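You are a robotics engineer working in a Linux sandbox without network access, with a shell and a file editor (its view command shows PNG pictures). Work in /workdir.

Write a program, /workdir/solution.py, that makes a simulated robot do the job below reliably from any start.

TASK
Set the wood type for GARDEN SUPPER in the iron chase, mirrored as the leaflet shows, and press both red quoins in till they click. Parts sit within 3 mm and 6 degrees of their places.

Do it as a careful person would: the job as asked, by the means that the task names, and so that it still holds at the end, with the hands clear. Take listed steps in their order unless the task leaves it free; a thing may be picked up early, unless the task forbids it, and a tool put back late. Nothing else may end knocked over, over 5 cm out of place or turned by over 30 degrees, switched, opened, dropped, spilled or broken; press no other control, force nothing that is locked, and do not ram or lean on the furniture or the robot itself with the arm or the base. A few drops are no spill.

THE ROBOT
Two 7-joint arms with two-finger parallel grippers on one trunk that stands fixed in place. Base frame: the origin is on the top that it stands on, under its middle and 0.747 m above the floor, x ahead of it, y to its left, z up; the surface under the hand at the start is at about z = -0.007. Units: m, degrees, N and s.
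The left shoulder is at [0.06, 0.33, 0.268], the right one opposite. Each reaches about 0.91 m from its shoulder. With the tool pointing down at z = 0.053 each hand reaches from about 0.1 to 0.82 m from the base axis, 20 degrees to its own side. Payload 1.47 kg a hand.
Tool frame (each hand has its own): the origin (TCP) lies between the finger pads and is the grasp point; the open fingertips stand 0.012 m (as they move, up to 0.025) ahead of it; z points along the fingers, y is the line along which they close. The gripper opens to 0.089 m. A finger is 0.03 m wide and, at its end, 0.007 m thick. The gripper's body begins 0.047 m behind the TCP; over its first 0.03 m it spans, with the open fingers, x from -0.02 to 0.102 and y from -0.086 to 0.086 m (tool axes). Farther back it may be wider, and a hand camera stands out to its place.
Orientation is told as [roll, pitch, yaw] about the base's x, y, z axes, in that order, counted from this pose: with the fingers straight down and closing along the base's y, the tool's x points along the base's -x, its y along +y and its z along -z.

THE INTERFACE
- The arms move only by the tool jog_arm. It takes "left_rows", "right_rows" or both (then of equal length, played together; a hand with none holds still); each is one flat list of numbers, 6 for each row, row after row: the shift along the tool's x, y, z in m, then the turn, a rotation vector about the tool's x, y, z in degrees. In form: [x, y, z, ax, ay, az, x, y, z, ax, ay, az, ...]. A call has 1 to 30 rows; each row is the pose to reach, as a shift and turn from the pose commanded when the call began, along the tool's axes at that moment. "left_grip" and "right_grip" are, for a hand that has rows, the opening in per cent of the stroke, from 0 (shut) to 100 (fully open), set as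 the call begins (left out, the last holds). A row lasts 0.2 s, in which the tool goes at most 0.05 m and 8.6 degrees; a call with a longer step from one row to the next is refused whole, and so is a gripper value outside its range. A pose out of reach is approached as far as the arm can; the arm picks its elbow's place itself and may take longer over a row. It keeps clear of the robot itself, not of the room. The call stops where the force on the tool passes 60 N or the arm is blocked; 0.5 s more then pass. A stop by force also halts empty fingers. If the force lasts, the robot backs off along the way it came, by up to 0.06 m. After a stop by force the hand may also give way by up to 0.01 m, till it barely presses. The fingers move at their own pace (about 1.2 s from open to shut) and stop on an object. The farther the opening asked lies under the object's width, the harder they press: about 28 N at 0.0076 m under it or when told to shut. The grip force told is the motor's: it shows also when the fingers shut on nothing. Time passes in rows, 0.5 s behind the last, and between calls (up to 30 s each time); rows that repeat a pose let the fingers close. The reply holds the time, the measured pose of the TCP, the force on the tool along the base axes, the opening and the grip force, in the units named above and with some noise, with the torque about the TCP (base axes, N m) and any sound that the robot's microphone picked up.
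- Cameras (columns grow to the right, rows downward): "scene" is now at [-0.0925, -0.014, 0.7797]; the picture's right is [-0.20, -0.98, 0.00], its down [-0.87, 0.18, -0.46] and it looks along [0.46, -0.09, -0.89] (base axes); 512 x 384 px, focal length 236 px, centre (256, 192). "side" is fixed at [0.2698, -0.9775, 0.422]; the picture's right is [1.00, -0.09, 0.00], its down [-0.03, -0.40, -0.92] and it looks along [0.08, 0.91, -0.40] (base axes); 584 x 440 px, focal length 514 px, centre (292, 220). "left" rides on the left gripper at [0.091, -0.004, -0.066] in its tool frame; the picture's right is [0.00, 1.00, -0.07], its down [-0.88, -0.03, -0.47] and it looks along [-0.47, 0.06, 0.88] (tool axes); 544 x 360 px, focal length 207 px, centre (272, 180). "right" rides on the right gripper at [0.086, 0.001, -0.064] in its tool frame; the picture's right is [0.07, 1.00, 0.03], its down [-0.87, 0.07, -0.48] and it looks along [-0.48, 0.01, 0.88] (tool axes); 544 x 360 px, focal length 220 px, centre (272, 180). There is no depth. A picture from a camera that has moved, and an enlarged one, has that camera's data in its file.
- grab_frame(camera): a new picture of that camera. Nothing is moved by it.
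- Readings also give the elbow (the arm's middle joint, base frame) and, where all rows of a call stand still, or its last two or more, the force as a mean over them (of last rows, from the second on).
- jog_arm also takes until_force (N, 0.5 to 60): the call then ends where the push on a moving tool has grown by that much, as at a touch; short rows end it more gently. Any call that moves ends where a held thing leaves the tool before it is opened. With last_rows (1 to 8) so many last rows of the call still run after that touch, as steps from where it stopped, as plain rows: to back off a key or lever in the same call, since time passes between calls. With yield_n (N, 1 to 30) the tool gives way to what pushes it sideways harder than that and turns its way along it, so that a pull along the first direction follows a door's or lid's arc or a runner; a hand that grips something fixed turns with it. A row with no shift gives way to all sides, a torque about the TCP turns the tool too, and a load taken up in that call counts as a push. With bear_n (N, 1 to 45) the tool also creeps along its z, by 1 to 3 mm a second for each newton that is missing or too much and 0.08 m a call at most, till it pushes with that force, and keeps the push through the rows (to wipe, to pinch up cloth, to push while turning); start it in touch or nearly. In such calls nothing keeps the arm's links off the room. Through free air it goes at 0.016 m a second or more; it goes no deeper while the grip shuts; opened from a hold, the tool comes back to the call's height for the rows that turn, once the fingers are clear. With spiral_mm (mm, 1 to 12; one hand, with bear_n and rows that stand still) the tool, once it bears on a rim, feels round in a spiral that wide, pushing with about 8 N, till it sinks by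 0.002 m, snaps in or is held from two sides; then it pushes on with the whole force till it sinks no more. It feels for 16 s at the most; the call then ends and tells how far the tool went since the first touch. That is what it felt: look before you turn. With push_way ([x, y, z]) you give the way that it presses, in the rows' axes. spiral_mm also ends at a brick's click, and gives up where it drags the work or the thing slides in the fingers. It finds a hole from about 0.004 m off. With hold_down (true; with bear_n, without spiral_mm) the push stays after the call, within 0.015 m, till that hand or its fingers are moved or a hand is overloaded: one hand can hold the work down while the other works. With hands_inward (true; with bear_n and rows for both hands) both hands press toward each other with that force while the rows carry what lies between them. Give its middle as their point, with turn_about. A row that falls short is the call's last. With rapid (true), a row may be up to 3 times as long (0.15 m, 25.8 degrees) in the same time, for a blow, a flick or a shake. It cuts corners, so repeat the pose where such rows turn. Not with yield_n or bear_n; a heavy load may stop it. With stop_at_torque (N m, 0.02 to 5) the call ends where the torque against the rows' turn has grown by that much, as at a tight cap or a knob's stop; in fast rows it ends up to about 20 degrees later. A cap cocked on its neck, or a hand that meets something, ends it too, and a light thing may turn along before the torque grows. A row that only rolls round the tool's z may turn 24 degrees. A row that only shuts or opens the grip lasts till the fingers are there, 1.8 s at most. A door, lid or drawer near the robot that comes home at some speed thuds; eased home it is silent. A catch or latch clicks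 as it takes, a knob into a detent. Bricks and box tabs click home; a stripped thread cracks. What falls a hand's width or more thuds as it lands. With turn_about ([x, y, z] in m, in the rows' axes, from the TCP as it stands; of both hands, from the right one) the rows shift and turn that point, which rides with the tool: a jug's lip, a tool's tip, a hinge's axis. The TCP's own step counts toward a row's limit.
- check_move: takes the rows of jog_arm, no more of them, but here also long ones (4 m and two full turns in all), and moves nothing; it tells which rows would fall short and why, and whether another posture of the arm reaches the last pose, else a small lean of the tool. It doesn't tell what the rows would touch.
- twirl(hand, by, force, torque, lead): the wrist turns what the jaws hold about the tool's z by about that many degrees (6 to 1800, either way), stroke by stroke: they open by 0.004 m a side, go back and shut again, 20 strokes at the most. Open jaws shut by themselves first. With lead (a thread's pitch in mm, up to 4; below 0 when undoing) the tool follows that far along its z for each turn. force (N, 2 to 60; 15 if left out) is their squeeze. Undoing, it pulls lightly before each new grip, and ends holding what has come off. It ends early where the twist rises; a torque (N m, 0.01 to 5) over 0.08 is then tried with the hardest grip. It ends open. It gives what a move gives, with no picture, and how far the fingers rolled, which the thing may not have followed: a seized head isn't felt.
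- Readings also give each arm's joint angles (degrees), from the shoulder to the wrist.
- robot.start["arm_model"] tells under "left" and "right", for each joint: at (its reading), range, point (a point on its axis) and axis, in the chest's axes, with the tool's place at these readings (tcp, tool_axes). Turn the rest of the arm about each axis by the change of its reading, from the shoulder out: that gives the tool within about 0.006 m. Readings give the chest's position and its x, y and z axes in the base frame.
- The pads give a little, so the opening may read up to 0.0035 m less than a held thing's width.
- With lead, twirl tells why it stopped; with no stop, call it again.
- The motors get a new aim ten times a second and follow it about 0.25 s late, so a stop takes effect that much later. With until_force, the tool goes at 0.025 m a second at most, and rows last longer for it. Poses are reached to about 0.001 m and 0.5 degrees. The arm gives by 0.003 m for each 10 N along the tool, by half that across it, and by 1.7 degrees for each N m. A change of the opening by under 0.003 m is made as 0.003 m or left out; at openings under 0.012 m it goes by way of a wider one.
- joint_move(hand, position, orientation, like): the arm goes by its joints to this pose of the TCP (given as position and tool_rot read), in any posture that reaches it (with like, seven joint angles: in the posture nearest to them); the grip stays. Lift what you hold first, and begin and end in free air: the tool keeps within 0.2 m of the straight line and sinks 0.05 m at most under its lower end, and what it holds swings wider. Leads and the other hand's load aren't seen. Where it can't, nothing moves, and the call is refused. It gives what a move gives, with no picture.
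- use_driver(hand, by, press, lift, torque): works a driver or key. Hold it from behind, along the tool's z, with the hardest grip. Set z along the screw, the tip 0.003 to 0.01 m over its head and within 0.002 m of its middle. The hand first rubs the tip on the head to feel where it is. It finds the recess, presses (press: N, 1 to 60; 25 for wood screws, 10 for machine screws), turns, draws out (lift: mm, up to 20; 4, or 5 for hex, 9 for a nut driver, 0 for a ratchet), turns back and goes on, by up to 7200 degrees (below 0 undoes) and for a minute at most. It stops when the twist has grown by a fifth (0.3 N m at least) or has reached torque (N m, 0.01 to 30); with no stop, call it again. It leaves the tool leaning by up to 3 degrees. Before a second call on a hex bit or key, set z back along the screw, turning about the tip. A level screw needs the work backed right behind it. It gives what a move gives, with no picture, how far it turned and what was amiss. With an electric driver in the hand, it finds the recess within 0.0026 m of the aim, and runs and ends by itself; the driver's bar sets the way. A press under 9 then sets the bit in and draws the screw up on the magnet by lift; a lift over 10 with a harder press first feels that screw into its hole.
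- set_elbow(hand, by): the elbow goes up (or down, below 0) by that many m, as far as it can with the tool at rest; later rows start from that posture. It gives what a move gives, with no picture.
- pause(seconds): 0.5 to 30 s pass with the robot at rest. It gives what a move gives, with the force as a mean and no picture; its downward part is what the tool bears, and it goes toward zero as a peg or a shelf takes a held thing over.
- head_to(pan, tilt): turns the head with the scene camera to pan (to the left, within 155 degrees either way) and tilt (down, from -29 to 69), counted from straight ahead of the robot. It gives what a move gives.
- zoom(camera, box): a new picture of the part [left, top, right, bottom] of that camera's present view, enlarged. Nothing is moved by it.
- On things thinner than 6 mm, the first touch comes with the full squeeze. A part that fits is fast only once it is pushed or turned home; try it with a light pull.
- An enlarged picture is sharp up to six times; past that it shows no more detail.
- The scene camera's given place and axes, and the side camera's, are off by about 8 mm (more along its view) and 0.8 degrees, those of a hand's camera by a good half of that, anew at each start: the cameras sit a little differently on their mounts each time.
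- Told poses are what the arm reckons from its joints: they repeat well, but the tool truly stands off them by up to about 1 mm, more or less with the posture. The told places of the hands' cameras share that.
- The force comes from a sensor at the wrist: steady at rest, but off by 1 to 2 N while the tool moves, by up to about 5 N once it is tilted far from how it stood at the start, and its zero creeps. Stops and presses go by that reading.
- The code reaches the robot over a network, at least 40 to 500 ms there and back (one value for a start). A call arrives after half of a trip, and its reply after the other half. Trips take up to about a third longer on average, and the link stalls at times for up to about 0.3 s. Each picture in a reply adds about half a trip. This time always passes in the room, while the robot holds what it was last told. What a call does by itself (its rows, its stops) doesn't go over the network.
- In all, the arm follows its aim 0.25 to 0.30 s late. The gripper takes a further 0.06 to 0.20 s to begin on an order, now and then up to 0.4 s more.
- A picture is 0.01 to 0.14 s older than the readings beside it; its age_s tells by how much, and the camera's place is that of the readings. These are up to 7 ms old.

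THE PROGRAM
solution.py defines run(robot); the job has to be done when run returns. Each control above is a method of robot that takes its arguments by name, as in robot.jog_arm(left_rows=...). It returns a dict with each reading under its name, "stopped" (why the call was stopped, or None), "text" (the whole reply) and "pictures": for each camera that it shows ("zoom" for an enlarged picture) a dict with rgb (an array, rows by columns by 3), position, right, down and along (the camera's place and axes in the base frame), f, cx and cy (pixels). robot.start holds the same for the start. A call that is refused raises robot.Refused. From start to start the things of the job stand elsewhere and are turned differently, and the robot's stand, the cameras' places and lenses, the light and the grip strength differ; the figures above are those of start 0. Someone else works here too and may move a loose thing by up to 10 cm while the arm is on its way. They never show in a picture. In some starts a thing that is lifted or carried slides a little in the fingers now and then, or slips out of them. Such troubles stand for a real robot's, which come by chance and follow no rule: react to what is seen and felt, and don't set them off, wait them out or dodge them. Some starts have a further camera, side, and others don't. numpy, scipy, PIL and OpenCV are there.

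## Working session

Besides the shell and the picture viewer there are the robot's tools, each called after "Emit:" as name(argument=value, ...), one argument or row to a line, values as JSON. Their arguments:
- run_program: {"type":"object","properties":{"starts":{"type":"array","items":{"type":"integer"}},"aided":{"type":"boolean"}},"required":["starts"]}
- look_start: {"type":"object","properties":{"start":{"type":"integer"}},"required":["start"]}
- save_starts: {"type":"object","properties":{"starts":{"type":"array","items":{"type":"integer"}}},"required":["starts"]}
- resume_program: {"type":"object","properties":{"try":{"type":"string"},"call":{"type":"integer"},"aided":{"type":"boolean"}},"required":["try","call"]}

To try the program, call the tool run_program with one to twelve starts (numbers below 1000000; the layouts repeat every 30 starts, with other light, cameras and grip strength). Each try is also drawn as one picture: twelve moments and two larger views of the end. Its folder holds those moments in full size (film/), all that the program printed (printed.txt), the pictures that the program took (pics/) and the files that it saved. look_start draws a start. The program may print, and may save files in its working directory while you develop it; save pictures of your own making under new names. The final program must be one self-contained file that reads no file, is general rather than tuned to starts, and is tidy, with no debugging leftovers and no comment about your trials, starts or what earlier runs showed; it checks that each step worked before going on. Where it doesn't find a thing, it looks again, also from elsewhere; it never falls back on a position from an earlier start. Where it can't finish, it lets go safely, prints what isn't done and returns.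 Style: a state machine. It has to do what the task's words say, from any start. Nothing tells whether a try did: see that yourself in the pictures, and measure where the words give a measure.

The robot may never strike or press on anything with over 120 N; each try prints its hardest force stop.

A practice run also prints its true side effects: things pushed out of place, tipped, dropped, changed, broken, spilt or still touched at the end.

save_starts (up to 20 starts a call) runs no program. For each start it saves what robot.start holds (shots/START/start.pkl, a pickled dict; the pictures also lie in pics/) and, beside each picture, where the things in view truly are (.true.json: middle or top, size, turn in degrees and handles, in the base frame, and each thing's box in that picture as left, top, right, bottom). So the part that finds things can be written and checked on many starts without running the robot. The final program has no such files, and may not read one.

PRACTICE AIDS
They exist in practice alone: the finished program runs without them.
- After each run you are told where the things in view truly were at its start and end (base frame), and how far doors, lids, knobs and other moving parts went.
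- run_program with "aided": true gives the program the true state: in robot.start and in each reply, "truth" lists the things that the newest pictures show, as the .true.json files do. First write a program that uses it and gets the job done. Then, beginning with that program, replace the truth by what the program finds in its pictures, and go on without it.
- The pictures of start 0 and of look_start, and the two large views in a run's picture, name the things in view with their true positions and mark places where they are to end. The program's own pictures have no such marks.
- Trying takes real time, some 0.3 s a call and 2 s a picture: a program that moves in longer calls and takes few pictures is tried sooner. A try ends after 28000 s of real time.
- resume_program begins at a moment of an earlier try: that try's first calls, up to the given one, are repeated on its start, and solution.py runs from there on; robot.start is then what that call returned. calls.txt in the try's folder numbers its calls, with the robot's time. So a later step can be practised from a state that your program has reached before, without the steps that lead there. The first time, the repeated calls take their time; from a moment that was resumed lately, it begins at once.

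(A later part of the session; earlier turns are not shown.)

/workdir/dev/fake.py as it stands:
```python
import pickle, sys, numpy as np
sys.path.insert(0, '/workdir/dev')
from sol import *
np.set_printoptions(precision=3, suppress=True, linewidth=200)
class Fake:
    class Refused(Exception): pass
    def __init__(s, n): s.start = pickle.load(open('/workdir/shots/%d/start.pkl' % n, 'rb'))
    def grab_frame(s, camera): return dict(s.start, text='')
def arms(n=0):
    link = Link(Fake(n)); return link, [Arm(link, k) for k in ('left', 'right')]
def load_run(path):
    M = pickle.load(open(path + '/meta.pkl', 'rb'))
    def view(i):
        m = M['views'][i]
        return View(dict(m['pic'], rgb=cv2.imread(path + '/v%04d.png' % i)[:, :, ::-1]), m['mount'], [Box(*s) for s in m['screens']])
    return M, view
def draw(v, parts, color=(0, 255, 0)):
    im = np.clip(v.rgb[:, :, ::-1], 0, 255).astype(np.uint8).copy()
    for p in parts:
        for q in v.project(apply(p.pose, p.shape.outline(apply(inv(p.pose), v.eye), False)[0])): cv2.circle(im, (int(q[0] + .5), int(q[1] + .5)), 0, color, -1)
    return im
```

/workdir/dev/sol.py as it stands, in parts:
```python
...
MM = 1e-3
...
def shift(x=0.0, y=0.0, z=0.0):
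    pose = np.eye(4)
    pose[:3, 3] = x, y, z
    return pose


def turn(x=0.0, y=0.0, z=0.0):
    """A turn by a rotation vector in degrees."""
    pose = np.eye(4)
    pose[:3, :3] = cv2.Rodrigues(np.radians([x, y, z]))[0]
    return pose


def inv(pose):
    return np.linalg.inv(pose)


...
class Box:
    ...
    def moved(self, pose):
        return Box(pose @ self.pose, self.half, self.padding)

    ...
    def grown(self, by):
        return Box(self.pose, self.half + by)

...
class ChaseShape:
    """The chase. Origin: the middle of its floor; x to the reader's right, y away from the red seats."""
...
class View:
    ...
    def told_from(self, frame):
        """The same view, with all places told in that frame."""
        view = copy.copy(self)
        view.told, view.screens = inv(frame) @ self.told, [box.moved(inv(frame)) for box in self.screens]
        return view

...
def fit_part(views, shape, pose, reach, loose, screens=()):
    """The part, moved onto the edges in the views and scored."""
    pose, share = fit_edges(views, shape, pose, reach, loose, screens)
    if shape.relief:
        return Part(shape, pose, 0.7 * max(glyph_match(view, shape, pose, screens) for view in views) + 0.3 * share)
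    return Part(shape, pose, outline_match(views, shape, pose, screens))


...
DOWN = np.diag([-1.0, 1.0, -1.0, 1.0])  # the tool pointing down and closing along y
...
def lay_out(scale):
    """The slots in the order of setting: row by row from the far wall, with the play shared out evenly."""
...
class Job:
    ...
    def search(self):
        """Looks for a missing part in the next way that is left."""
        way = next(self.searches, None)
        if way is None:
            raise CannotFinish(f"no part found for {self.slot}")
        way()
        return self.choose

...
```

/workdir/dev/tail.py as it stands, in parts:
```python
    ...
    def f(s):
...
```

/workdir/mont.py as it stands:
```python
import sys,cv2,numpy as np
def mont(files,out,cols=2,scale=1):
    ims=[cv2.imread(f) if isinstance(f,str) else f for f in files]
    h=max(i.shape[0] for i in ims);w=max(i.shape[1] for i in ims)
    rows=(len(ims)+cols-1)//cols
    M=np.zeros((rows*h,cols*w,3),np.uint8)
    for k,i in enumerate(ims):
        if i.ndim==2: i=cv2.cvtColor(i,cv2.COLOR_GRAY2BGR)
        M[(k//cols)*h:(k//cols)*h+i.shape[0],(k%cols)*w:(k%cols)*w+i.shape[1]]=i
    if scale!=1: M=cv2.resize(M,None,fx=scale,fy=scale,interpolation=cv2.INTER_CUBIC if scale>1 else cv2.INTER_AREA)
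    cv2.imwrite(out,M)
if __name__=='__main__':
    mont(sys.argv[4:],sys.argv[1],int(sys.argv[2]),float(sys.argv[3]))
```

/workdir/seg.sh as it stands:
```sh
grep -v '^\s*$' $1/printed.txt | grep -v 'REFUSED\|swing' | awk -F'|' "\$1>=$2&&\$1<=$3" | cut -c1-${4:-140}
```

View /workdir/q.png

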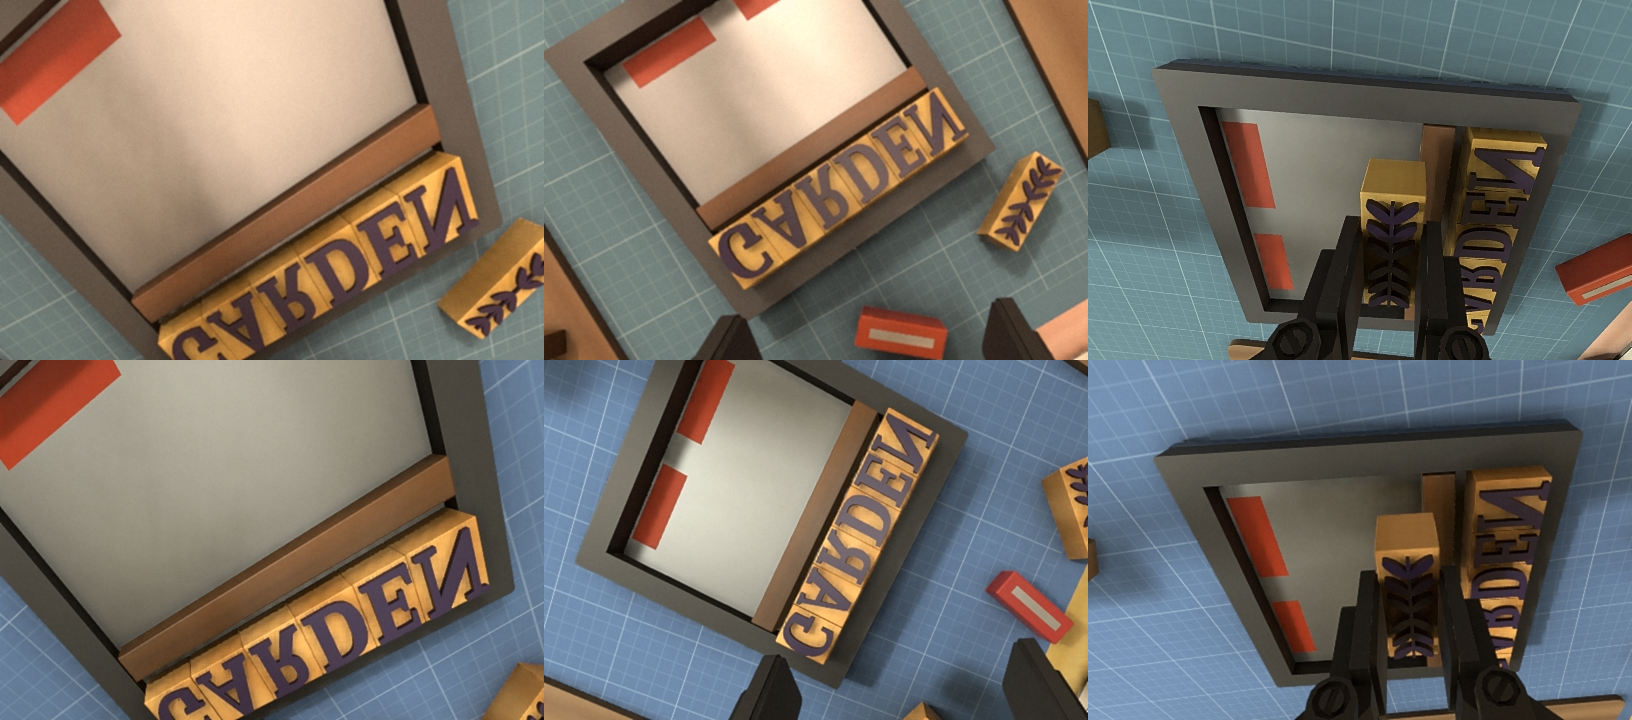

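```bash
cd /workdir && for d in runs/031* ; do echo $d; awk '/  push /{p=$0; f=1; next} /sits/{ if (f && $3=="strip") print substr(p,1,110), "=>", $4,$5,$6,$7,$8,$9; f=0}' $d/printed.txt; done | sed 's/  */ /g' | cut -c1-140; sh seg.sh runs/031_start49 296 320; sh seg.sh runs/031_start58 286 309; sed -n '313,323p' runs/031_start49/calls.txt | cut -c1-250
```

```text
runs/031_start14
223|436 push True [-32.4 7.2][-0. 0.2] [-8.8 7. ][0. 0.3] [-7.2 6.9][-1.6 0.7]* 2.0 => True 0.93 [0.1 0.6 0.1] [-0.
360|689 push True [-32.1 7.1][0. 0.3] [-8.3 6.8][-0.1 0.3] [-6.9 6.6][-1.7 0.6]* 2.9 => True 0.90 [0.1 1.1 0.1] [-0.
574|1050 push True [-26.5 9.7][-0.7 -0.2] [-8.6 9.9][-0.5 0. ] [-5.5 10.5][-1.8 2.5]* 1.7 => True 0.88 [-0.7 1.8 -0.6] [-0.
runs/031_start21
224|413 push True [-32. 7.2][0. 0.] [-8.3 6.6][-0.1 -0.1] [-6.1 6.7][-1.5 -0.7]* 1.3 => True 0.96 [ 0.4 0.7 -0.4]
337|624 push True [-31.8 7.3][0.1 0. ] [-8.7 6.9][ 0.2 -0.3] [-7.2 6.6][-1.5 0.1]* 2.9 => True 0.97 [ 0.1 1.2 -0.1]
550|983 push True [-27.9 9.9][-0.1 0.3] [-8.2 10.3][ 0. -0.3] [-5.3 11.3][-1.2 1.4]* 2.4 => True 0.95 [-0.7 1.8 -0.5] [
runs/031_start37
252|484 push True [-32.5 6.6][ 0.1 -0.4] [-8.4 6.9][-0. 0.2] [-7. 6.5][-1.1 -0.2]* 1.3 => True 0.97 [-0.1 0.4 -0.7] [
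362|676 push True [-32.4 6.6][0.3 0.5] [-8. 7.2][0.3 0.3] [-3.9 6.6][-1.5 0.5]* 1.3 => True 0.96 [-0.3 1.2 -0.7] [-0.
575|1043 push True [-28. 9.6][0.6 0.7] [-8.2 10. ][0.5 0.2] [-5. 10.8][-0.6 2.7]* 1.3 => True 0.62 [-0.1 1.8 -0.1] [-0.
runs/031_start43
230|438 push True [-32.4 7.2][-0.2 -0.2] [-8.3 6.7][-0.3 -0.4] [-6.2 6.6][-1.9 -0.3]* 2.4 => True 0.85 [ 0.2 0.2 -0.2]
365|682 push True [-32.3 7.3][-0.6 0.1] [-8.3 6.9][-0.7 -0.1] [-4.4 6.4][-2.5 0.2]* 1.6 => True 0.89 [ 0. 0.9 -0.2]
624|1136 push True [-27.8 10.4][-0.1 -0.3] [-8.3 10.6][-0.4 -0.7] [-6.3 11.5][-1.1 0.4]* 2.9 => True 0.78 [-0.6 1.6 -0.3] [-0.
runs/031_start49
320|618 push True [-32.9 7. ][-0.1 0.1] [-8.2 6.9][-0.4 -0.5] [-4.4 6.7][-2.2 -0.2]* 3.0 => True 0.48 [ 0.1 -0.3 0.7]
372|716 push True [-100.3 10.7][ 0.1 -0.6]* [-7.8 11.1][ 0.1 -0.2] [-6.9 11.6][-0. -0.5]* 1.5 => True 0.99 [-0.3 0.9 -0.8] [
517|1000 push True [-32.1 7. ][ 0.2 -0.5] [-8.8 6.7][ 0.2 -0.5] [-4.3 6.7][-1.7 -0.3]* 1.1 => True 0.93 [-0.4 1.1 -0.7] [
558|1084 push True [-77.1 10.9][-0. -0.5] [-8.7 10.7][ 0.3 -0.8] [-5.5 11.8][-0. -0.3]* 1.1 => True 0.81 [-0.4 1.5 -0.6] [-0.
848|1621 push True [-28.2 10.8][ 0. -1.1] [-9.8 10.7][-0.1 -0.9] [-5.3 11.7][-0.6 0.8]* 1.9 => True 0.92 [-0.2 1.9 0.3] [
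runs/031_start55
249|515 push True [-32.4 7.2][-0.1 -0.1] [-8.4 6.7][-0.3 -0.3] [-6.7 6.9][-1.8 -0.7]* 1.1 => True 0.91 [-0.1 0.6 -0.3] [-0.
385|789 push True [-32.7 7.1][ 0.1 -0.4] [-8.7 6.6][-0.2 -0.3] [-4. 7.][-1.9 -0.4]* 2.4 => True 1.00 [-0. -1.6 -0.3] [-0.
603|1182 push True [-27. 9.6][0.4 0.4] [-8.3 10.1][ 0.3 -0.1] [-5.4 11. ][-0.1 3.4]* 1.9 => True 0.88 [-1.1 1.7 -0.1] [0.
runs/031_start58
309|588 push True [-33.3 6.8][-0. 0.1] [-8.6 7.4][-0.4 -0.2] [-4.4 6.6][-2. -0.3]* 2.8 => True 0.57 [-0.6 -1.7 -0.7] [
359|672 push True [-111.8 10.6][-0.4 0.2] [-8.3 10.8][-0.4 -0.2] [-7.4 11.5][-0.7 0.8]* 2.8 => True 0.99 [-0.6 0.5 -0.1] [-0.
470|854 push True [-32.9 6.8][-0.6 -0.1] [-8.4 6.5][-0.8 -0.2] [-3.9 6.4][-2.5 -0.3]* 2.8 => True 0.82 [-0.1 -1.6 -0.1] [-0.
686|1232 push True [-28.1 10.4][-0.7 -0.2] [-8.3 10.4][-0.9 -0.7] [-6.3 11.6][-1. 1.]* 2.8 => True 0.87 [-0.3 1.6 -0.6] [
runs/031_start59
261|550 push True [-32.9 7.1][-0.5 0.2] [-8.5 6.6][-0.5 -0.4] [-6.3 6.1][-1.9 0.2]* 1.2 => True 0.96 [-0.7 0.5 -0.4] [-0.
394|807 push True [-32.7 7.4][-0.3 -0.1] [-8.4 6.7][-0.2 -0.4] [-6.8 6.3][-2. -0.1]* 2.0 => True 0.90 [-0.3 0.1 -0.9] [
622|1259 push True [-26.8 8.8][-0.4 0.2] [-8.6 9.2][-0.6 -0.3] [-5. 10.1][-1.8 2.3]* 1.2 => True 1.00 [-0.3 1.3 -0.5] [-0.
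299|580   pick right cost 0.9 lean 0 open 7.0 w 14.8/14.6 -> lift
303|585   grip True score 0.95 1 [-0.6  0.2  0.6] [-0.6 -0.1 -0.1] tip 6.9 at -1 1 err[-0.4 -0.5 -0.9] y0 T0
304|585   chase True [301.8  12.9   7.1] -87.55 share 0.99
306|592   slide True [ -1.1 -21.2  10. ] [ 0.8 -0.3 -0.4]
308|596   leave [ -0.4 -20.8   0.9] [-0.1 -0.3 -0.4]
312|602   sits strip True 0.82 [ -0.3 -21.4   0. ] [ 0.   0.  -0.2]
320|618   push True [-32.9   7. ][-0.1  0.1] [-8.2  6.9][-0.4 -0.5] [-4.4  6.7][-2.2 -0.2]* 3.0
288|552   pick right cost 0.9 lean 0 open 7.0 w 14.5/14.4 -> lift
292|557   grip True score 0.97 1 [0.2 0.1 1. ] [-0.1 -0.1  0.1] tip 7.6 at 0 0
293|557   chase True [321.4  -5.2   5.4] -91.14 share 0.99
295|564   slide True [ -0.9 -21.2   9.6] [ 0.5 -0.1 -0.2]
297|568   leave [ -0.2 -20.9   0.9] [-0.5 -0.1 -0.2]
301|573   sits strip True 0.99 [ -0.4 -21.6   0. ] [ 0.   0.  -0.1]
309|588   push True [-33.3   6.8][-0.   0.1] [-8.6  7.4][-0.4 -0.2] [-4.4  6.6][-2.  -0.3]* 2.8
313 604.1 s jog_arm
314 605.2 s joint_move
315 606.4 s jog_arm
316 608.7 s jog_arm
317 610.9 s jog_arm
318 614.2 s jog_arm
319 616.6 s jog_arm
320 618.4 s jog_arm
321 620.5 s jog_arm
322 622.8 s joint_move
323 622.9 s zoom
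```

```bash
cd /workdir && cat dev/sol.py > solution.py && cat >> solution.py <<'E'

def run(robot):
    np.set_printoptions(precision=1, suppress=True)
    r = robot.start
    def pose(r):
        p = shift(*r['right_position']); p[:3,:3] = Rotation.from_euler('xyz', r['right_tool_rot'], degrees=True).as_matrix(); return p @ DOWN
    p0 = pose(r); s = np.sign(p0[0,1])
    def shot(n):
        im = robot.zoom(camera='right', box=[222,130,322,230])['pictures']['zoom']['rgb']; cv2.imwrite('s%d.png' % n, np.asarray(im)[:,:,::-1])
    def go(y, z, n, **k):
        r = robot.jog_arm(right_rows=[float(v) for i in range(1,n+1) for v in (0, s*y*MM*i/n, -z*MM*i/n,0,0,0)], **k)
        print((inv(p0)@pose(r))[:3,3]*1e3, r['right_ft_force'], r['stopped'])
    shot(0)
    go(24.7,0,13,until_force=5); shot(1)
    go(6,0,7,until_force=2.5); shot(2)
    go(-4,0,1); shot(3)
    go(0,5,1); shot(4)
    go(0,10,1); shot(5)
E
```

```text
(no output)
```

Emit:
resume_program(
  try="031_start49",
  call=317,
)

```text
start 49: the program ran to its end; ended at 622 s after 11 calls; force stops 0; side effects: the hand isn't clear of forme r11; picture: runs/032_start49/film.png
truly, at the start (base frame, m): iron chase middle [0.302, 0.013, 0.008], turned -88.0 degrees; letter g block middle [0.493, 0.088, 0.01], turned -86.0 degrees; letter a block middle [0.099, -0.051, 0.01], turned -19.0 degrees; letter r block middle [0.327, 0.391, 0.016], turned 151.0 degrees; letter d block middle [0.358, 0.212, 0.016], turned -43.0 degrees; letter e block middle [0.384, 0.251, 0.016], turned -94.0 degrees; letter n block middle [0.288, 0.203, 0.016], turned -61.0 degrees; spacing strip middle [0.311, -0.232, 0.01], turned -120.0 degrees; leaf block middle [0.424, 0.103, 0.01], turned -63.0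 degrees; daisy block middle [0.229, -0.252, 0.016], turned 151.0 degrees; leaf block middle [0.054, 0.15, 0.01], turned 87.0 degrees; spacing strip middle [0.127, -0.222, 0.008], turned 172.0 degrees; letter s block middle [0.489, 0.361, 0.016], turned -94.0 degrees; letter u block middle [0.145, 0.061, 0.01], turned -100.0 degrees; letter p block middle [0.427, -0.36, 0.016], turned -34.0 degrees; letter p block middle [0.272, 0.387, 0.016], turned 152.0 degrees
truly, at the end (base frame, m): iron chase middle [0.302, 0.013, 0.008], turned -88.0 degrees; letter g block middle [0.363, -0.045, 0.019], turned -88.0 degrees; letter a block middle [0.362, -0.019, 0.019], turned -88.0 degrees; letter r block middle [0.327, 0.391, 0.016], turned 151.0 degrees; letter d block middle [0.36, 0.03, 0.019], turned -88.0 degrees; letter e block middle [0.359, 0.053, 0.019], turned -88.0 degrees; letter n block middle [0.358, 0.076, 0.019], turned -88.0 degrees; spacing strip middle [0.311, -0.232, 0.01], turned -120.0 degrees; leaf block middle [0.424, 0.103, 0.01], turned -63.0 degrees; daisy block middle [0.229, -0.252, 0.016], turned 151.0 degrees; leaf block middle [0.054, 0.15, 0.01], turned 87.0 degrees; spacing strip middle [0.338, 0.015, 0.014], turned -88.0 degrees; letter s block middle [0.489, 0.361, 0.016], turned -94.0 degrees; letter u block middle [0.145, 0.061, 0.01], turned -100.0 degrees; letter p block middle [0.427, -0.36, 0.016], turned -34.0 degrees; letter p block middle [0.272, 0.387, 0.016], turned 152.0 degrees
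[-0.8 24.8  0.6] [-0.6, -0.1, -0.3] None
[-0.2 28.2  1.1] [-1.9, -0.1, 0.2] stopped in row 7 (right hand): the force on the tool changed by as much as was asked; the commanded pose now lies on the row's line, as far along as the tool got
[-0.1 24.4  0.8] [-0.2, 0.0, 0.0] None
[-0.1 23.9 -4.3] [-0.2, -0.1, -0.3] None
[ -0.8  23.4 -14. ] [-0.3, 0.1, -0.1] None
```

```bash
cd /workdir && python3 mont.py q.png 3 1 runs/032_start49/s?.png
```

```text
(no output)
```

View /workdir/q.png

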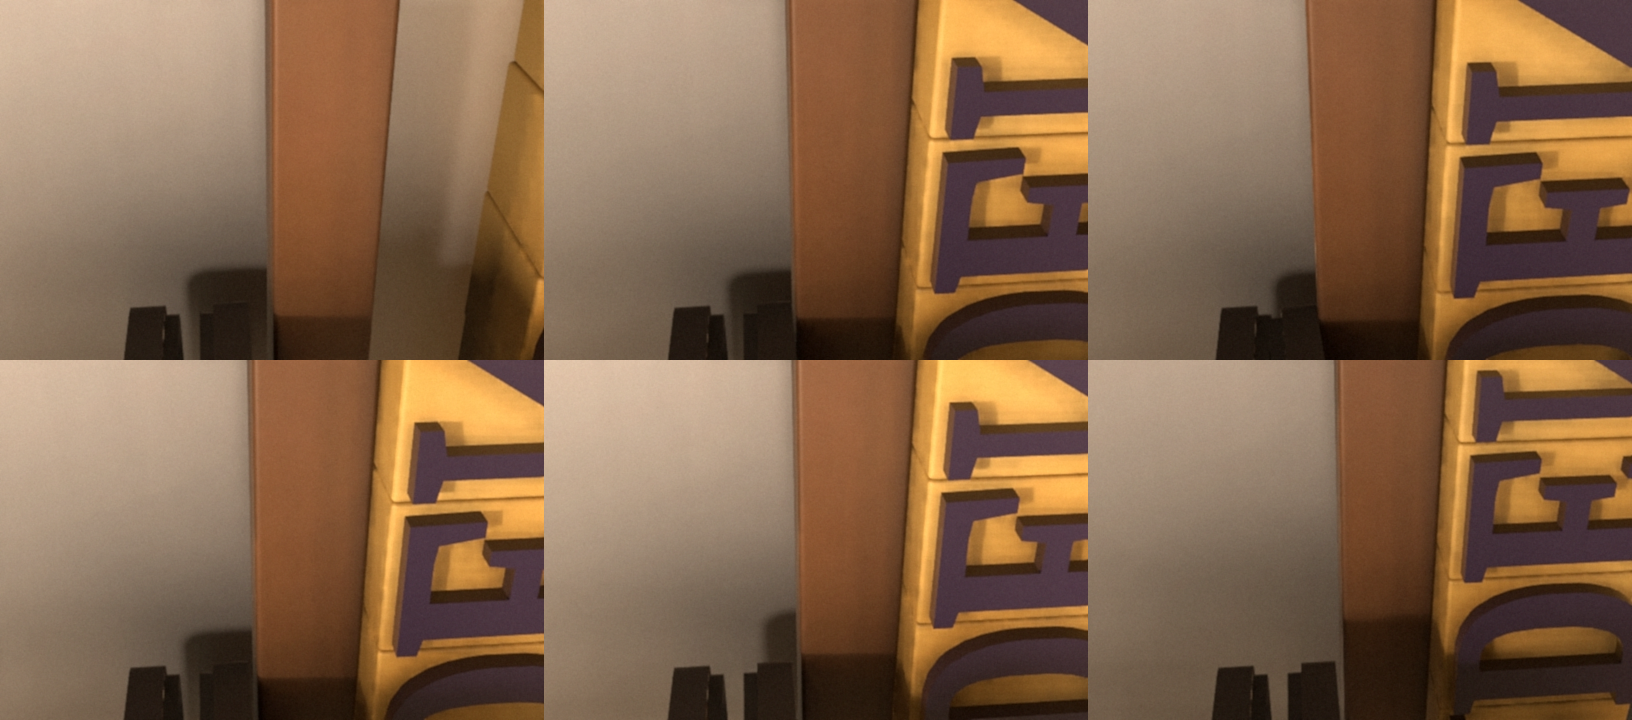

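```bash
cd /workdir && python3 - <<'E'
s=open('solution.py').read(); i=s.rindex('    shot(0)')
open('solution.py','w').write(s[:i]+'''    go(24.7,0,13,until_force=5)
    go(6,0,7,until_force=2.5); shot(0)
    robot.jog_arm(right_rows=[float(v) for i in range(6) for v in (0, -s*4*MM, -8*MM*i,0,0,0)]); shot(1)
    robot.jog_arm(right_rows=[0.]*6, right_grip=100); shot(2)
''')
E
```

```text
(no output)
```

Emit:
resume_program(
  try="031_start49",
  call=317,
)

```text
start 49: the program ran to its end; ended at 623 s after 7 calls; force stops 0; side effects: none; picture: runs/033_start49/film.png
truly, at the start (base frame, m): iron chase middle [0.302, 0.013, 0.008], turned -88.0 degrees; letter g block middle [0.493, 0.088, 0.01], turned -86.0 degrees; letter a block middle [0.099, -0.051, 0.01], turned -19.0 degrees; letter r block middle [0.327, 0.391, 0.016], turned 151.0 degrees; letter d block middle [0.358, 0.212, 0.016], turned -43.0 degrees; letter e block middle [0.384, 0.251, 0.016], turned -94.0 degrees; letter n block middle [0.288, 0.203, 0.016], turned -61.0 degrees; spacing strip middle [0.311, -0.232, 0.01], turned -120.0 degrees; leaf block middle [0.424, 0.103, 0.01], turned -63.0 degrees; daisy block middle [0.229, -0.252, 0.016], turned 151.0 degrees; leaf block middle [0.054, 0.15, 0.01], turned 87.0 degrees; spacing strip middle [0.127, -0.222, 0.008], turned 172.0 degrees; letter s block middle [0.489, 0.361, 0.016], turned -94.0 degrees; letter u block middle [0.145, 0.061, 0.01], turned -100.0 degrees; letter p block middle [0.427, -0.36, 0.016], turned -34.0 degrees; letter p block middle [0.272, 0.387, 0.016], turned 152.0 degrees
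truly, at the end (base frame, m): iron chase middle [0.302, 0.013, 0.008], turned -88.0 degrees; letter g block middle [0.363, -0.045, 0.019], turned -88.0 degrees; letter a block middle [0.362, -0.019, 0.019], turned -88.0 degrees; letter r block middle [0.327, 0.391, 0.016], turned 151.0 degrees; letter d block middle [0.36, 0.03, 0.019], turned -88.0 degrees; letter e block middle [0.359, 0.053, 0.019], turned -88.0 degrees; letter n block middle [0.358, 0.076, 0.019], turned -88.0 degrees; spacing strip middle [0.311, -0.232, 0.01], turned -120.0 degrees; leaf block middle [0.424, 0.103, 0.01], turned -63.0 degrees; daisy block middle [0.229, -0.252, 0.016], turned 151.0 degrees; leaf block middle [0.054, 0.15, 0.01], turned 87.0 degrees; spacing strip middle [0.338, 0.015, 0.014], turned -88.0 degrees; letter s block middle [0.489, 0.361, 0.016], turned -94.0 degrees; letter u block middle [0.145, 0.061, 0.01], turned -100.0 degrees; letter p block middle [0.427, -0.36, 0.016], turned -34.0 degrees; letter p block middle [0.272, 0.387, 0.016], turned 152.0 degrees
[-0.1 25.4  0.9] [-0.6, -0.1, 0.1] None
[-0.3 28.6  0.9] [-2.3, -0.2, 0.0] stopped in row 7 (right hand): the force on the tool changed by as much as was asked; the commanded pose now lies on the row's line, as far along as the tool got
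```

```bash
cd /workdir && cat src/f_room.py
```

```text
# ---------------------------------------------------------------- the forme

ROWS = ("GARDEN"[::-1], ["strip"], ["leaf", "daisy", "leaf"], ["strip"], "SUPPER"[::-1], ["strip"], ["quoin"] * 2)


class Slot:
    """A part's place in the chase's frame. `filled` is the pose of the part that sits there."""

    def __init__(self, shape, x, y, row, column):
        self.shape, self.kind = shape, shape.kind
        self.pose = shift(x, y, shape.half[2])
        self.row, self.column = row, column
        self.ends_row = column == len(ROWS[row]) - 1
        self.filled = None
        self.clicked = False
        self.attempts = 0

    def __str__(self):
        return f"{self.kind} (row {self.row + 1}, place {self.column + 1})"

    @property
    def lag(self):
        """How far the part is from its place along y; below zero toward the seats."""
        return (self.filled - self.pose)[1, 3]

    @property
    def rim(self):
        """Height of the wall or strip that the fingertips have to stay over."""
        beside_wall = self.row == 0 or self.kind == "strip"
        return (WALL_HEIGHT if beside_wall else SIZES["strip"][2] * MM) * self.shape.scale

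    def takes(self, pose):
        """Whether a part at that pose in the chase is so near that closing up the rows brings it home."""
        if self.shape.reversible and pose[0, 0] < 0:
            pose = pose @ turn(z=180)
        x, y, z = (pose - self.pose)[:3, 3] / MM
        beside, short, high = {"strip": (3, 25, 3), "quoin": (3, 3, 8)}.get(self.kind, (3 if self.ends_row else 6, 7, 3))
        return -3 < x < beside and -short < y < 3 and abs(z) < high and abs(yaw_of(pose)) < 6 and pose[2, 2] > 0.985


def lay_out(scale):
    """The slots in the order of setting: row by row from the far wall, with the play shared out evenly."""
    rows = [[part_shape(kind, scale) for kind in row] for row in ROWS]
    width, y = INNER * scale
    y_gap = 2 * (y - sum(row[0].half[1] for row in rows)) / (len(rows) + 1)
    slots = []
    for number, row in enumerate(rows):
        x, x_gap = -width, 2 * (width - sum(shape.half[0] for shape in row)) / (len(row) + 1)
        y -= y_gap + 2 * row[0].half[1]
        for column, shape in enumerate(row):
            x += x_gap + 2 * shape.half[0]
            middle = SEAT * (2 * column - 1, 1) * scale if shape.kind == "quoin" else (x - shape.half[0], y + shape.half[1])
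            slots.append(Slot(shape, *middle, number, column))
    return slots


# ---------------------------------------------------------------- the work place

CARRY_HEIGHT = 0.05                     # of the lowest point of hand and load, over the table
DETOURS = (None, None, (0.28, -0.17, -0.13), (0.33, 0, -0.1))  # from the left shoulder
CLEAR_WIDTH = 0.45                      # from the chase to where other things may stand on the left
ROOM_WIDTH = 0.68                       # from the chase to where a wall may be on the left
CLUTTER_HEIGHT = 0.07
MAST = Box.between((-0.06, 0, 0), (-0.04, 0, 0.8), 0.04)


class Bench:
    """What is known of the work place, and the ways through it."""

    def __init__(self, arms):
        self.arms = arms
        self.table = 0.0
        self.body = [MAST] + [Box.between(arm.shoulder * (1, 1, 0), arm.shoulder, 0.058) for arm in arms]
        self.fixtures = self.body
        self.clutter, self.bumps = [], []
        self.chase, self.chase_shape = None, ChaseShape(1.0)
        self.slots, self.loose = [], []
        self.at_work = list(arms)

    @property
    def scale(self):
        return self.chase_shape.scale

    def set_backdrop(self, leaflet):
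        """Keeps the arms off the leaflet, if it was seen, off the walls and off what stands beside the work."""
        x, y = self.chase[:2, 3]
        wall = Box.between((0, -1.5, -0.1), (0.5, 1.5, 1.5))
        left = wall.moved(shift(y=max(y + ROOM_WIDTH, self.arms[0].shoulder[1] + ELBOW_ROOM - 0.02)) @ turn(z=90))
        if leaflet:
            top = leaflet.pose @ shift(leaflet.half[0], 0, leaflet.half[2])
            self.fixtures = self.body + [left, wall.moved(shift(*top[:2, 3]) @ turn(z=yaw_of(top) / 2)), leaflet]
        else:
            self.fixtures = self.body + [left, wall.moved(shift(x + 0.2) @ turn(y=LEAFLET_LEAN / 2))]
        self.clutter = [Box.between((x - 0.15, y + CLEAR_WIDTH, -1), (1.5, 1.5, self.table + CLUTTER_HEIGHT))]

    def covers(self, point):
        """Whether a point lies in the work area or just beside it."""
        x, y = point[:2] - self.chase[:2, 3]
        return abs(y) < CLEAR_WIDTH + 0.09 and -0.42 < x < 0.33

    def spots(self, start):
        """Points all over the work area, the nearest to that one first."""
        spots = grid((-0.19, -0.02, 0.15), np.arange(-3, 4) * 0.15) + self.chase[:2, 3]
        return sorted(spots, key=lambda spot: norm(spot - start[:2]))

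    def strays(self):
        """The loose parts that lie in or on the chase."""
        inside = Box(self.chase, (*self.chase_shape.outer - 5 * MM, 1))
        spots = grid(np.linspace(-1, 1, 9), (-1, 1), (-1, 1))
        return [part for part in self.loose
                if part.credible and inside.distance(apply(part.pose, spots * part.shape.half)).min() < 0]

    def has_room_for(self, part):
        """Whether a sighting can be that of a loose part: in the work area, on the table and inside nothing else."""
        solids = self.forme() + self.fixtures + [self.chase_shape.plate.grown(3 * MM).moved(self.chase)]
        return (part.box.corners()[:, 2].min() > self.table - 0.012 and self.covers(part.pose[:3, 3])
                and all(box.distance(part.pose[:3, 3]) > 0 for box in solids))

    def filled(self):
        return [slot for slot in self.slots if slot.filled is not None]

    def front_row(self):
        """The filled slots of the newest row."""
        filled = self.filled()
        return [slot for slot in filled if slot.row == filled[-1].row]

    def room_left(self):
        """How far the newest row could slide from its place toward the near wall."""
        slot = self.filled()[-1]
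        return slot.pose[1, 3] - slot.shape.half[1] + self.chase_shape.inner[1]

    def drag_strips(self):
        """Notes each strip as lagging at least as much as the blocks behind it."""
        for strip in (slot for slot in self.filled() if slot.kind == "strip"):
            strip.filled = shift(y=min(slot.lag for slot in self.filled() if 0 <= strip.row - slot.row < 2)) @ strip.pose

    def contents(self, without=None):
        """The parts that are set, in the chase's frame."""
        return [slot.shape.bounds.moved(slot.filled) for slot in self.filled() if slot is not without]

    def forme(self, without=None):
        return [box.moved(self.chase) for box in self.chase_shape.walls + self.contents(without)]

    def things(self, without=None):
        loose = [part.box for part in self.loose if part is not without and part.credible]
        return [self.chase_shape.plate.moved(self.chase)] + self.forme() + loose

    def clearance(self, pose, spheres, boxes):
        """The least distance of spheres that ride with a pose from these boxes and the table."""
        points = apply(pose, spheres[:, :3])
        near = [box.distance(points) for box in boxes if box.distance(pose[:3, 3]) < 0.35]
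        return (np.min(near + [points[:, 2] - self.table], axis=0) - spheres[:, 3]).min()

    def obstacles(self, arm):
        """The fixtures, the clutter, where an arm met something, and the shoulder of the other arm, which is parked."""
        bulge = arm.shoulder * (1, -1, 1) + (0.02, 0.072 * arm.side, 0)
        return self.fixtures + self.clutter + self.bumps + [Box.between(bulge, bulge + (0, 0, 0.05), 0.065)]

    def forearm_gap(self, arm, joints):
        forearm = np.linspace(*arm.chain(joints)[1][3:5], 6)
        return min(box.distance(forearm).min() for box in self.obstacles(arm)) - 0.05

    def park(self, arm):
        """Takes an arm up in front of its shoulder, out of the scene camera's way."""
        goal = shift(*arm.shoulder + (0.25, 0.07 * arm.side, 0.13)) @ turn(z=180) @ DOWN
        if self._go(arm, goal, None):
            self.at_work.remove(arm)

    def park_all(self, but=None):
        for arm in sorted(self.at_work, key=lambda arm: -arm.pose[1, 3] * arm.side):
            if arm is not but:
                self.park(arm)

    def travel(self, arm, goal, load=None):
        """Takes the tool to a pose over all that lies on the table. `load` is the box that it holds."""
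        self.park_all(but=arm)
        self.at_work = [arm] + [other for other in self.at_work if other is not arm]
        return self._go(arm, goal, load)

    def _go(self, arm, goal, load):
        """Takes the tool into the open, swings it over by the joints, if need be by a detour, and brings it down."""
        joints = arm.solve(goal)
        if joints is None:
            return False
        spheres = hand_spheres(arm.opening)
        if load:
            spheres = np.vstack([spheres, np.c_[load.corners(), np.zeros(8)]])
        bumps = len(self.bumps)
        for way_out, swings, way_in in self._routes(arm, goal, joints, spheres):
            free = self._follow(arm, way_out)
            if free and all(self._swing(arm, *swing) for swing in swings):
                return self._follow(arm, way_in)
            if len(self.bumps) > bumps or (load and arm.link.slipped):
                break
            if not free:
                self._unfold(arm, spheres)
        return False

    def _routes(self, arm, goal, joints, spheres):
        """Clear routes from where the arm is now: the way out, the poses and postures to swing to, and the way in."""
        for detour in DETOURS:
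            for height in (CARRY_HEIGHT, 0.075, 0.12):
                way_out, start = self._into_the_open(arm, arm.aim, arm.joints, spheres, height)
                way_in, end = self._into_the_open(arm, goal, joints, spheres, height)
                postures = [start, end]
                if detour:
                    middle = arm.solve(shift(*arm.shoulder + np.multiply(detour, (1, arm.side, 1))) @ turn(z=180) @ DOWN)
                    postures[1:1] = [np.r_[middle[:6], posture[6]] for posture in postures]
                if all(self._passable(arm, *leg, spheres) for leg in zip(postures, postures[1:])):
                    poses = [arm.chain(posture)[0] for posture in postures[1:-1]] + way_in[-1:]
                    yield way_out, zip(poses, postures[1:]), way_in[::-1]
                    break

    def _swing(self, arm, pose, joints):
        """Swings an arm over and returns whether it arrived; if it meets something, it goes back and keeps off there."""
        start = arm.aim, arm.joints
        stopped = arm.swing(pose, joints)
        if stopped not in (None, "refused") and SLIP not in stopped:
            self.bumps.append(Box(arm.pose @ shift(z=-0.12), (0.02, 0.02, 0.12)))
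            arm.swing(*start)
        return not stopped

    def _into_the_open(self, arm, pose, joints, spheres, height):
        """The way from a pose up to that height and away from the robot's body; and the joint angles at its end."""
        lift = height - self.clearance(pose, spheres, [])
        if self.clearance(shift(z=max(lift, 0)) @ pose, spheres, self.clutter) < 0.02:
            lift += CLUTTER_HEIGHT + 0.025 - height
        lift *= lift > 1 * MM
        nearest = min(self.body, key=lambda box: box.distance(pose[:3, 3]))
        ways = unit((pose - nearest.pose)[:2, 3]), unit(apply(pose, WRIST[-1, :3])[:2] - arm.shoulder[:2])
        least_slack = min(arm.slack(joints) - 1, 2)
        for retreat, away in [(0, ways[0]), *itertools.product((0.03, 0.06, 0.1, 0.14), ways)]:
            end = shift(*away * retreat, lift) @ pose
            found = arm.solve_near(joints, end)
            if (found is not None and found[3] < MOST_FOLD and arm.slack(found) > least_slack
                    and self.clearance(end, spheres, self.body) > 0.025):
                break
        way = [pose] + [shift(*away * 0.01, lift) @ pose] * bool(lift and retreat) + [end] * bool(lift or retreat)
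        return way, joints if found is None else found

    def _unfold(self, arm, spheres):
        """Frees an arm that is caught at the ends of its joints: the elbow opens, the wrist turns back, the hand rises."""
        here = arm.chain(arm.joints)[0]
        eased = np.clip(arm.joints, arm.limits[:, 0] + 12, arm.limits[:, 1] - 12)
        for elbow, shoulder in itertools.product((-10, -5), (0, -4, 4, -8)):
            pose = arm.chain(eased + (0, shoulder, 0, elbow, 0, 0, 0))[0] @ inv(here) @ arm.aim
            pose = shift(z=max(0, self.clearance(arm.aim, spheres, []) + 0.02 - self.clearance(pose, spheres, []))) @ pose
            if self.clearance(pose, spheres, self.obstacles(arm)) > 0.015 and arm.reaches(pose):
                arm.move(pose, step=0.01, until_force=8)
                return

    def _passable(self, arm, one, other, spheres):
        """Whether the even way from one posture to the other is clear, or no nearer to anything than its ends."""
        postures = np.linspace(one, other, 5 + int(abs(other - one).max() / 12))
        poses = [arm.chain(joints)[0] for joints in postures]
        gaps = np.array([(self.clearance(pose, spheres, self.obstacles(arm)) - 0.02, self.clearance(pose, spheres, []) - 0.044,
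                          self.forearm_gap(arm, joints) - 0.02, arm.elbow_gap(joints))
                         for pose, joints in zip(poses, postures)])
        bow = norm((poses[len(poses) // 2] - (poses[0] + poses[-1]) / 2)[:3, 3])
        return bow < 0.16 and (gaps.min(axis=0) > np.minimum(0, np.minimum(gaps[0], gaps[-1])) - 4 * MM).all()

    @staticmethod
    def _follow(arm, way):
        """Moves the tool on from the first pose of a way, through the others; returns whether it arrived."""
        if len(way) == 1:
            return True
        if (len(way) > 2 and not arm.reaches(*way[1:])) or arm.move(*way[1:], way[-1]):
            return False
        if norm((arm.pose - way[-1])[:3, 3]) > 5 * MM or angle_between(arm.pose, way[-1]) > 3:
            arm.aim = arm.pose
            return False
        return True

    def viewpoints(self, arms, points, surround, eye):
        """Arms and tool poses that put the hand's camera at the eye, or near it, with the points in plain view."""
        turns = [turn(z=yaw) @ turn(y=lean) @ DOWN for yaw in range(0, 360, 30) for lean in (0, -25, 30)]
        inward = unit(np.array([0.33, 0.0, eye[2] + 0.1]) - eye)
        for retreat, arm in itertools.product((0, 0.04, 0.08, 0.13), arms):
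            spheres = hand_spheres(arm.opening)
            for pose in [arm.aim] + sorted(turns, key=lambda pose: angle_between(arm.aim, pose) + 400 * (1 + pose[2, 2])):
                pose = placed(pose, eye + inward * retreat - pose[:3, :3] @ arm.camera.on_carrier[:3, 3])
                view = arm.camera.preview(pose)
                if (view.shows(points).all() and view.frames(surround).all() and self.clearance(pose, spheres, []) > CARRY_HEIGHT
                        and self.clearance(pose, spheres, self.obstacles(arm)) > 0.027):
                    joints = arm.solve(pose)
                    if (joints is not None and joints[3] < MOST_FOLD and self.forearm_gap(arm, joints) > 0.01
                            and any(self._routes(arm, pose, joints, spheres))):
                        yield arm, pose

    def look(self, arms, subject, way, margin):
        """A close-up of a box with that margin round it, by a hand camera that stands that way off it; or None."""
        corners = subject.corners()
        rim = grid((-margin, margin), (-margin, margin), [0]) @ levelled(subject.pose)[:3, :3].T
        needed, wanted = ((corners[:, None] + rim * part).reshape(-1, 3) for part in (0.5, 1))
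        for arm, pose in itertools.islice(self.viewpoints(arms, corners, needed, subject.pose[:3, 3] + way), 4):
            if self.travel(arm, pose):
                return arm.camera.close_up(wanted)
        return None

    def arms_for(self, point):
        """The arms, the handier one for that place first."""
        return sorted(self.arms, key=lambda arm: norm(point - arm.shoulder) - 0.1 * (arm in self.at_work))
```

```bash
cd /workdir && cat > dev/sset.py <<'E'
import re,glob,sys; sys.path.insert(0,'/workdir/dev')
from fake import *
from multiprocessing import Pool
def cases():
    out=[]
    for d in sorted(glob.glob('/workdir/runs/02[45]*')+glob.glob('/workdir/runs/031*')):
        L=[l for l in open(d+'/printed.txt') if 'swing' not in l and 'REFUSED' not in l]; row=None
        for i,l in enumerate(L[:-2]):
            m=re.search(r'LOOK strip \(row (\d)',l)
            if m: row=int(m[1])-1
            m=re.match(r'(\d+).*chase True \[(.*?)\] (\S+)',L[i+1])
            if '  push ' in l and m and 'sits strip' in L[i+2]:
                out.append(dict(d=d,n=int(l.split('|')[0]),row=row,chase=shift(*np.array(m[2].split(),float)*MM)@turn(z=float(m[3]))))
    return out
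def work(c):
    M,view=load_run(c['d']); V=[view(i).told_from(c['chase']) for i in [i for i in sorted(M['views']) if i>c['n']][:2]]
    S=lay_out(M['scale']); slot=[s for s in S if s.row==c['row']][0]
    screens=[b.grown(-.5*MM) for b in ChaseShape(M['scale']).walls+[s.shape.bounds.moved(s.pose) for s in S if s.row<slot.row]]
    F=[fit_part(V,slot.shape,shift(y=y*MM)@slot.pose,2.5*MM,(3,3,2,0,2,4),screens) for y in (0,-3,-6,-9,-12)]
    return ' '.join('%.2f@%.0f'%(f.score,(f.pose-slot.pose)[1,3]*1e3) for f in F),[(f.score,(f.pose-slot.pose)[1,3]*1e3) for f in F]
if __name__=='__main__':
    C=cases(); R=Pool(2).map(work,C); print(len(C))
    for c,(t,r) in zip(C,R):
        own=max([s for s,y in r if abs(y)<3]+[0]); riv=max([s for s,y in r if abs(y)>=3]+[0])
        if own-riv<.2: print(c['d'][-11:],c['n'],c['row'],t)
E
python3 dev/sset.py
```

```text
86
024_start34 693 5 0.67@2 0.49@-3 0.35@-5 0.49@-11 0.53@-13
024_start37 527 3 0.52@-1 0.92@-4 0.92@-4 0.47@-8 0.43@-10
024_start42 273 1 0.62@-2 0.60@-2 0.84@-5 0.49@-9 0.50@-9
025_start24 699 5 0.67@1 0.43@-4 0.27@-6 0.35@-11 0.54@-14
025_start37 581 5 0.56@0 0.46@-4 0.38@-6 0.52@-11 0.75@-13
031_start37 575 5 0.62@2 0.44@-3 0.38@-5 0.44@-9 0.60@-12
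031_start49 320 1 0.49@-0 0.57@-4 0.85@-5 0.49@-9 0.43@-11
031_start58 309 1 0.57@-2 0.57@-2 0.86@-6 0.42@-9 0.45@-10
```

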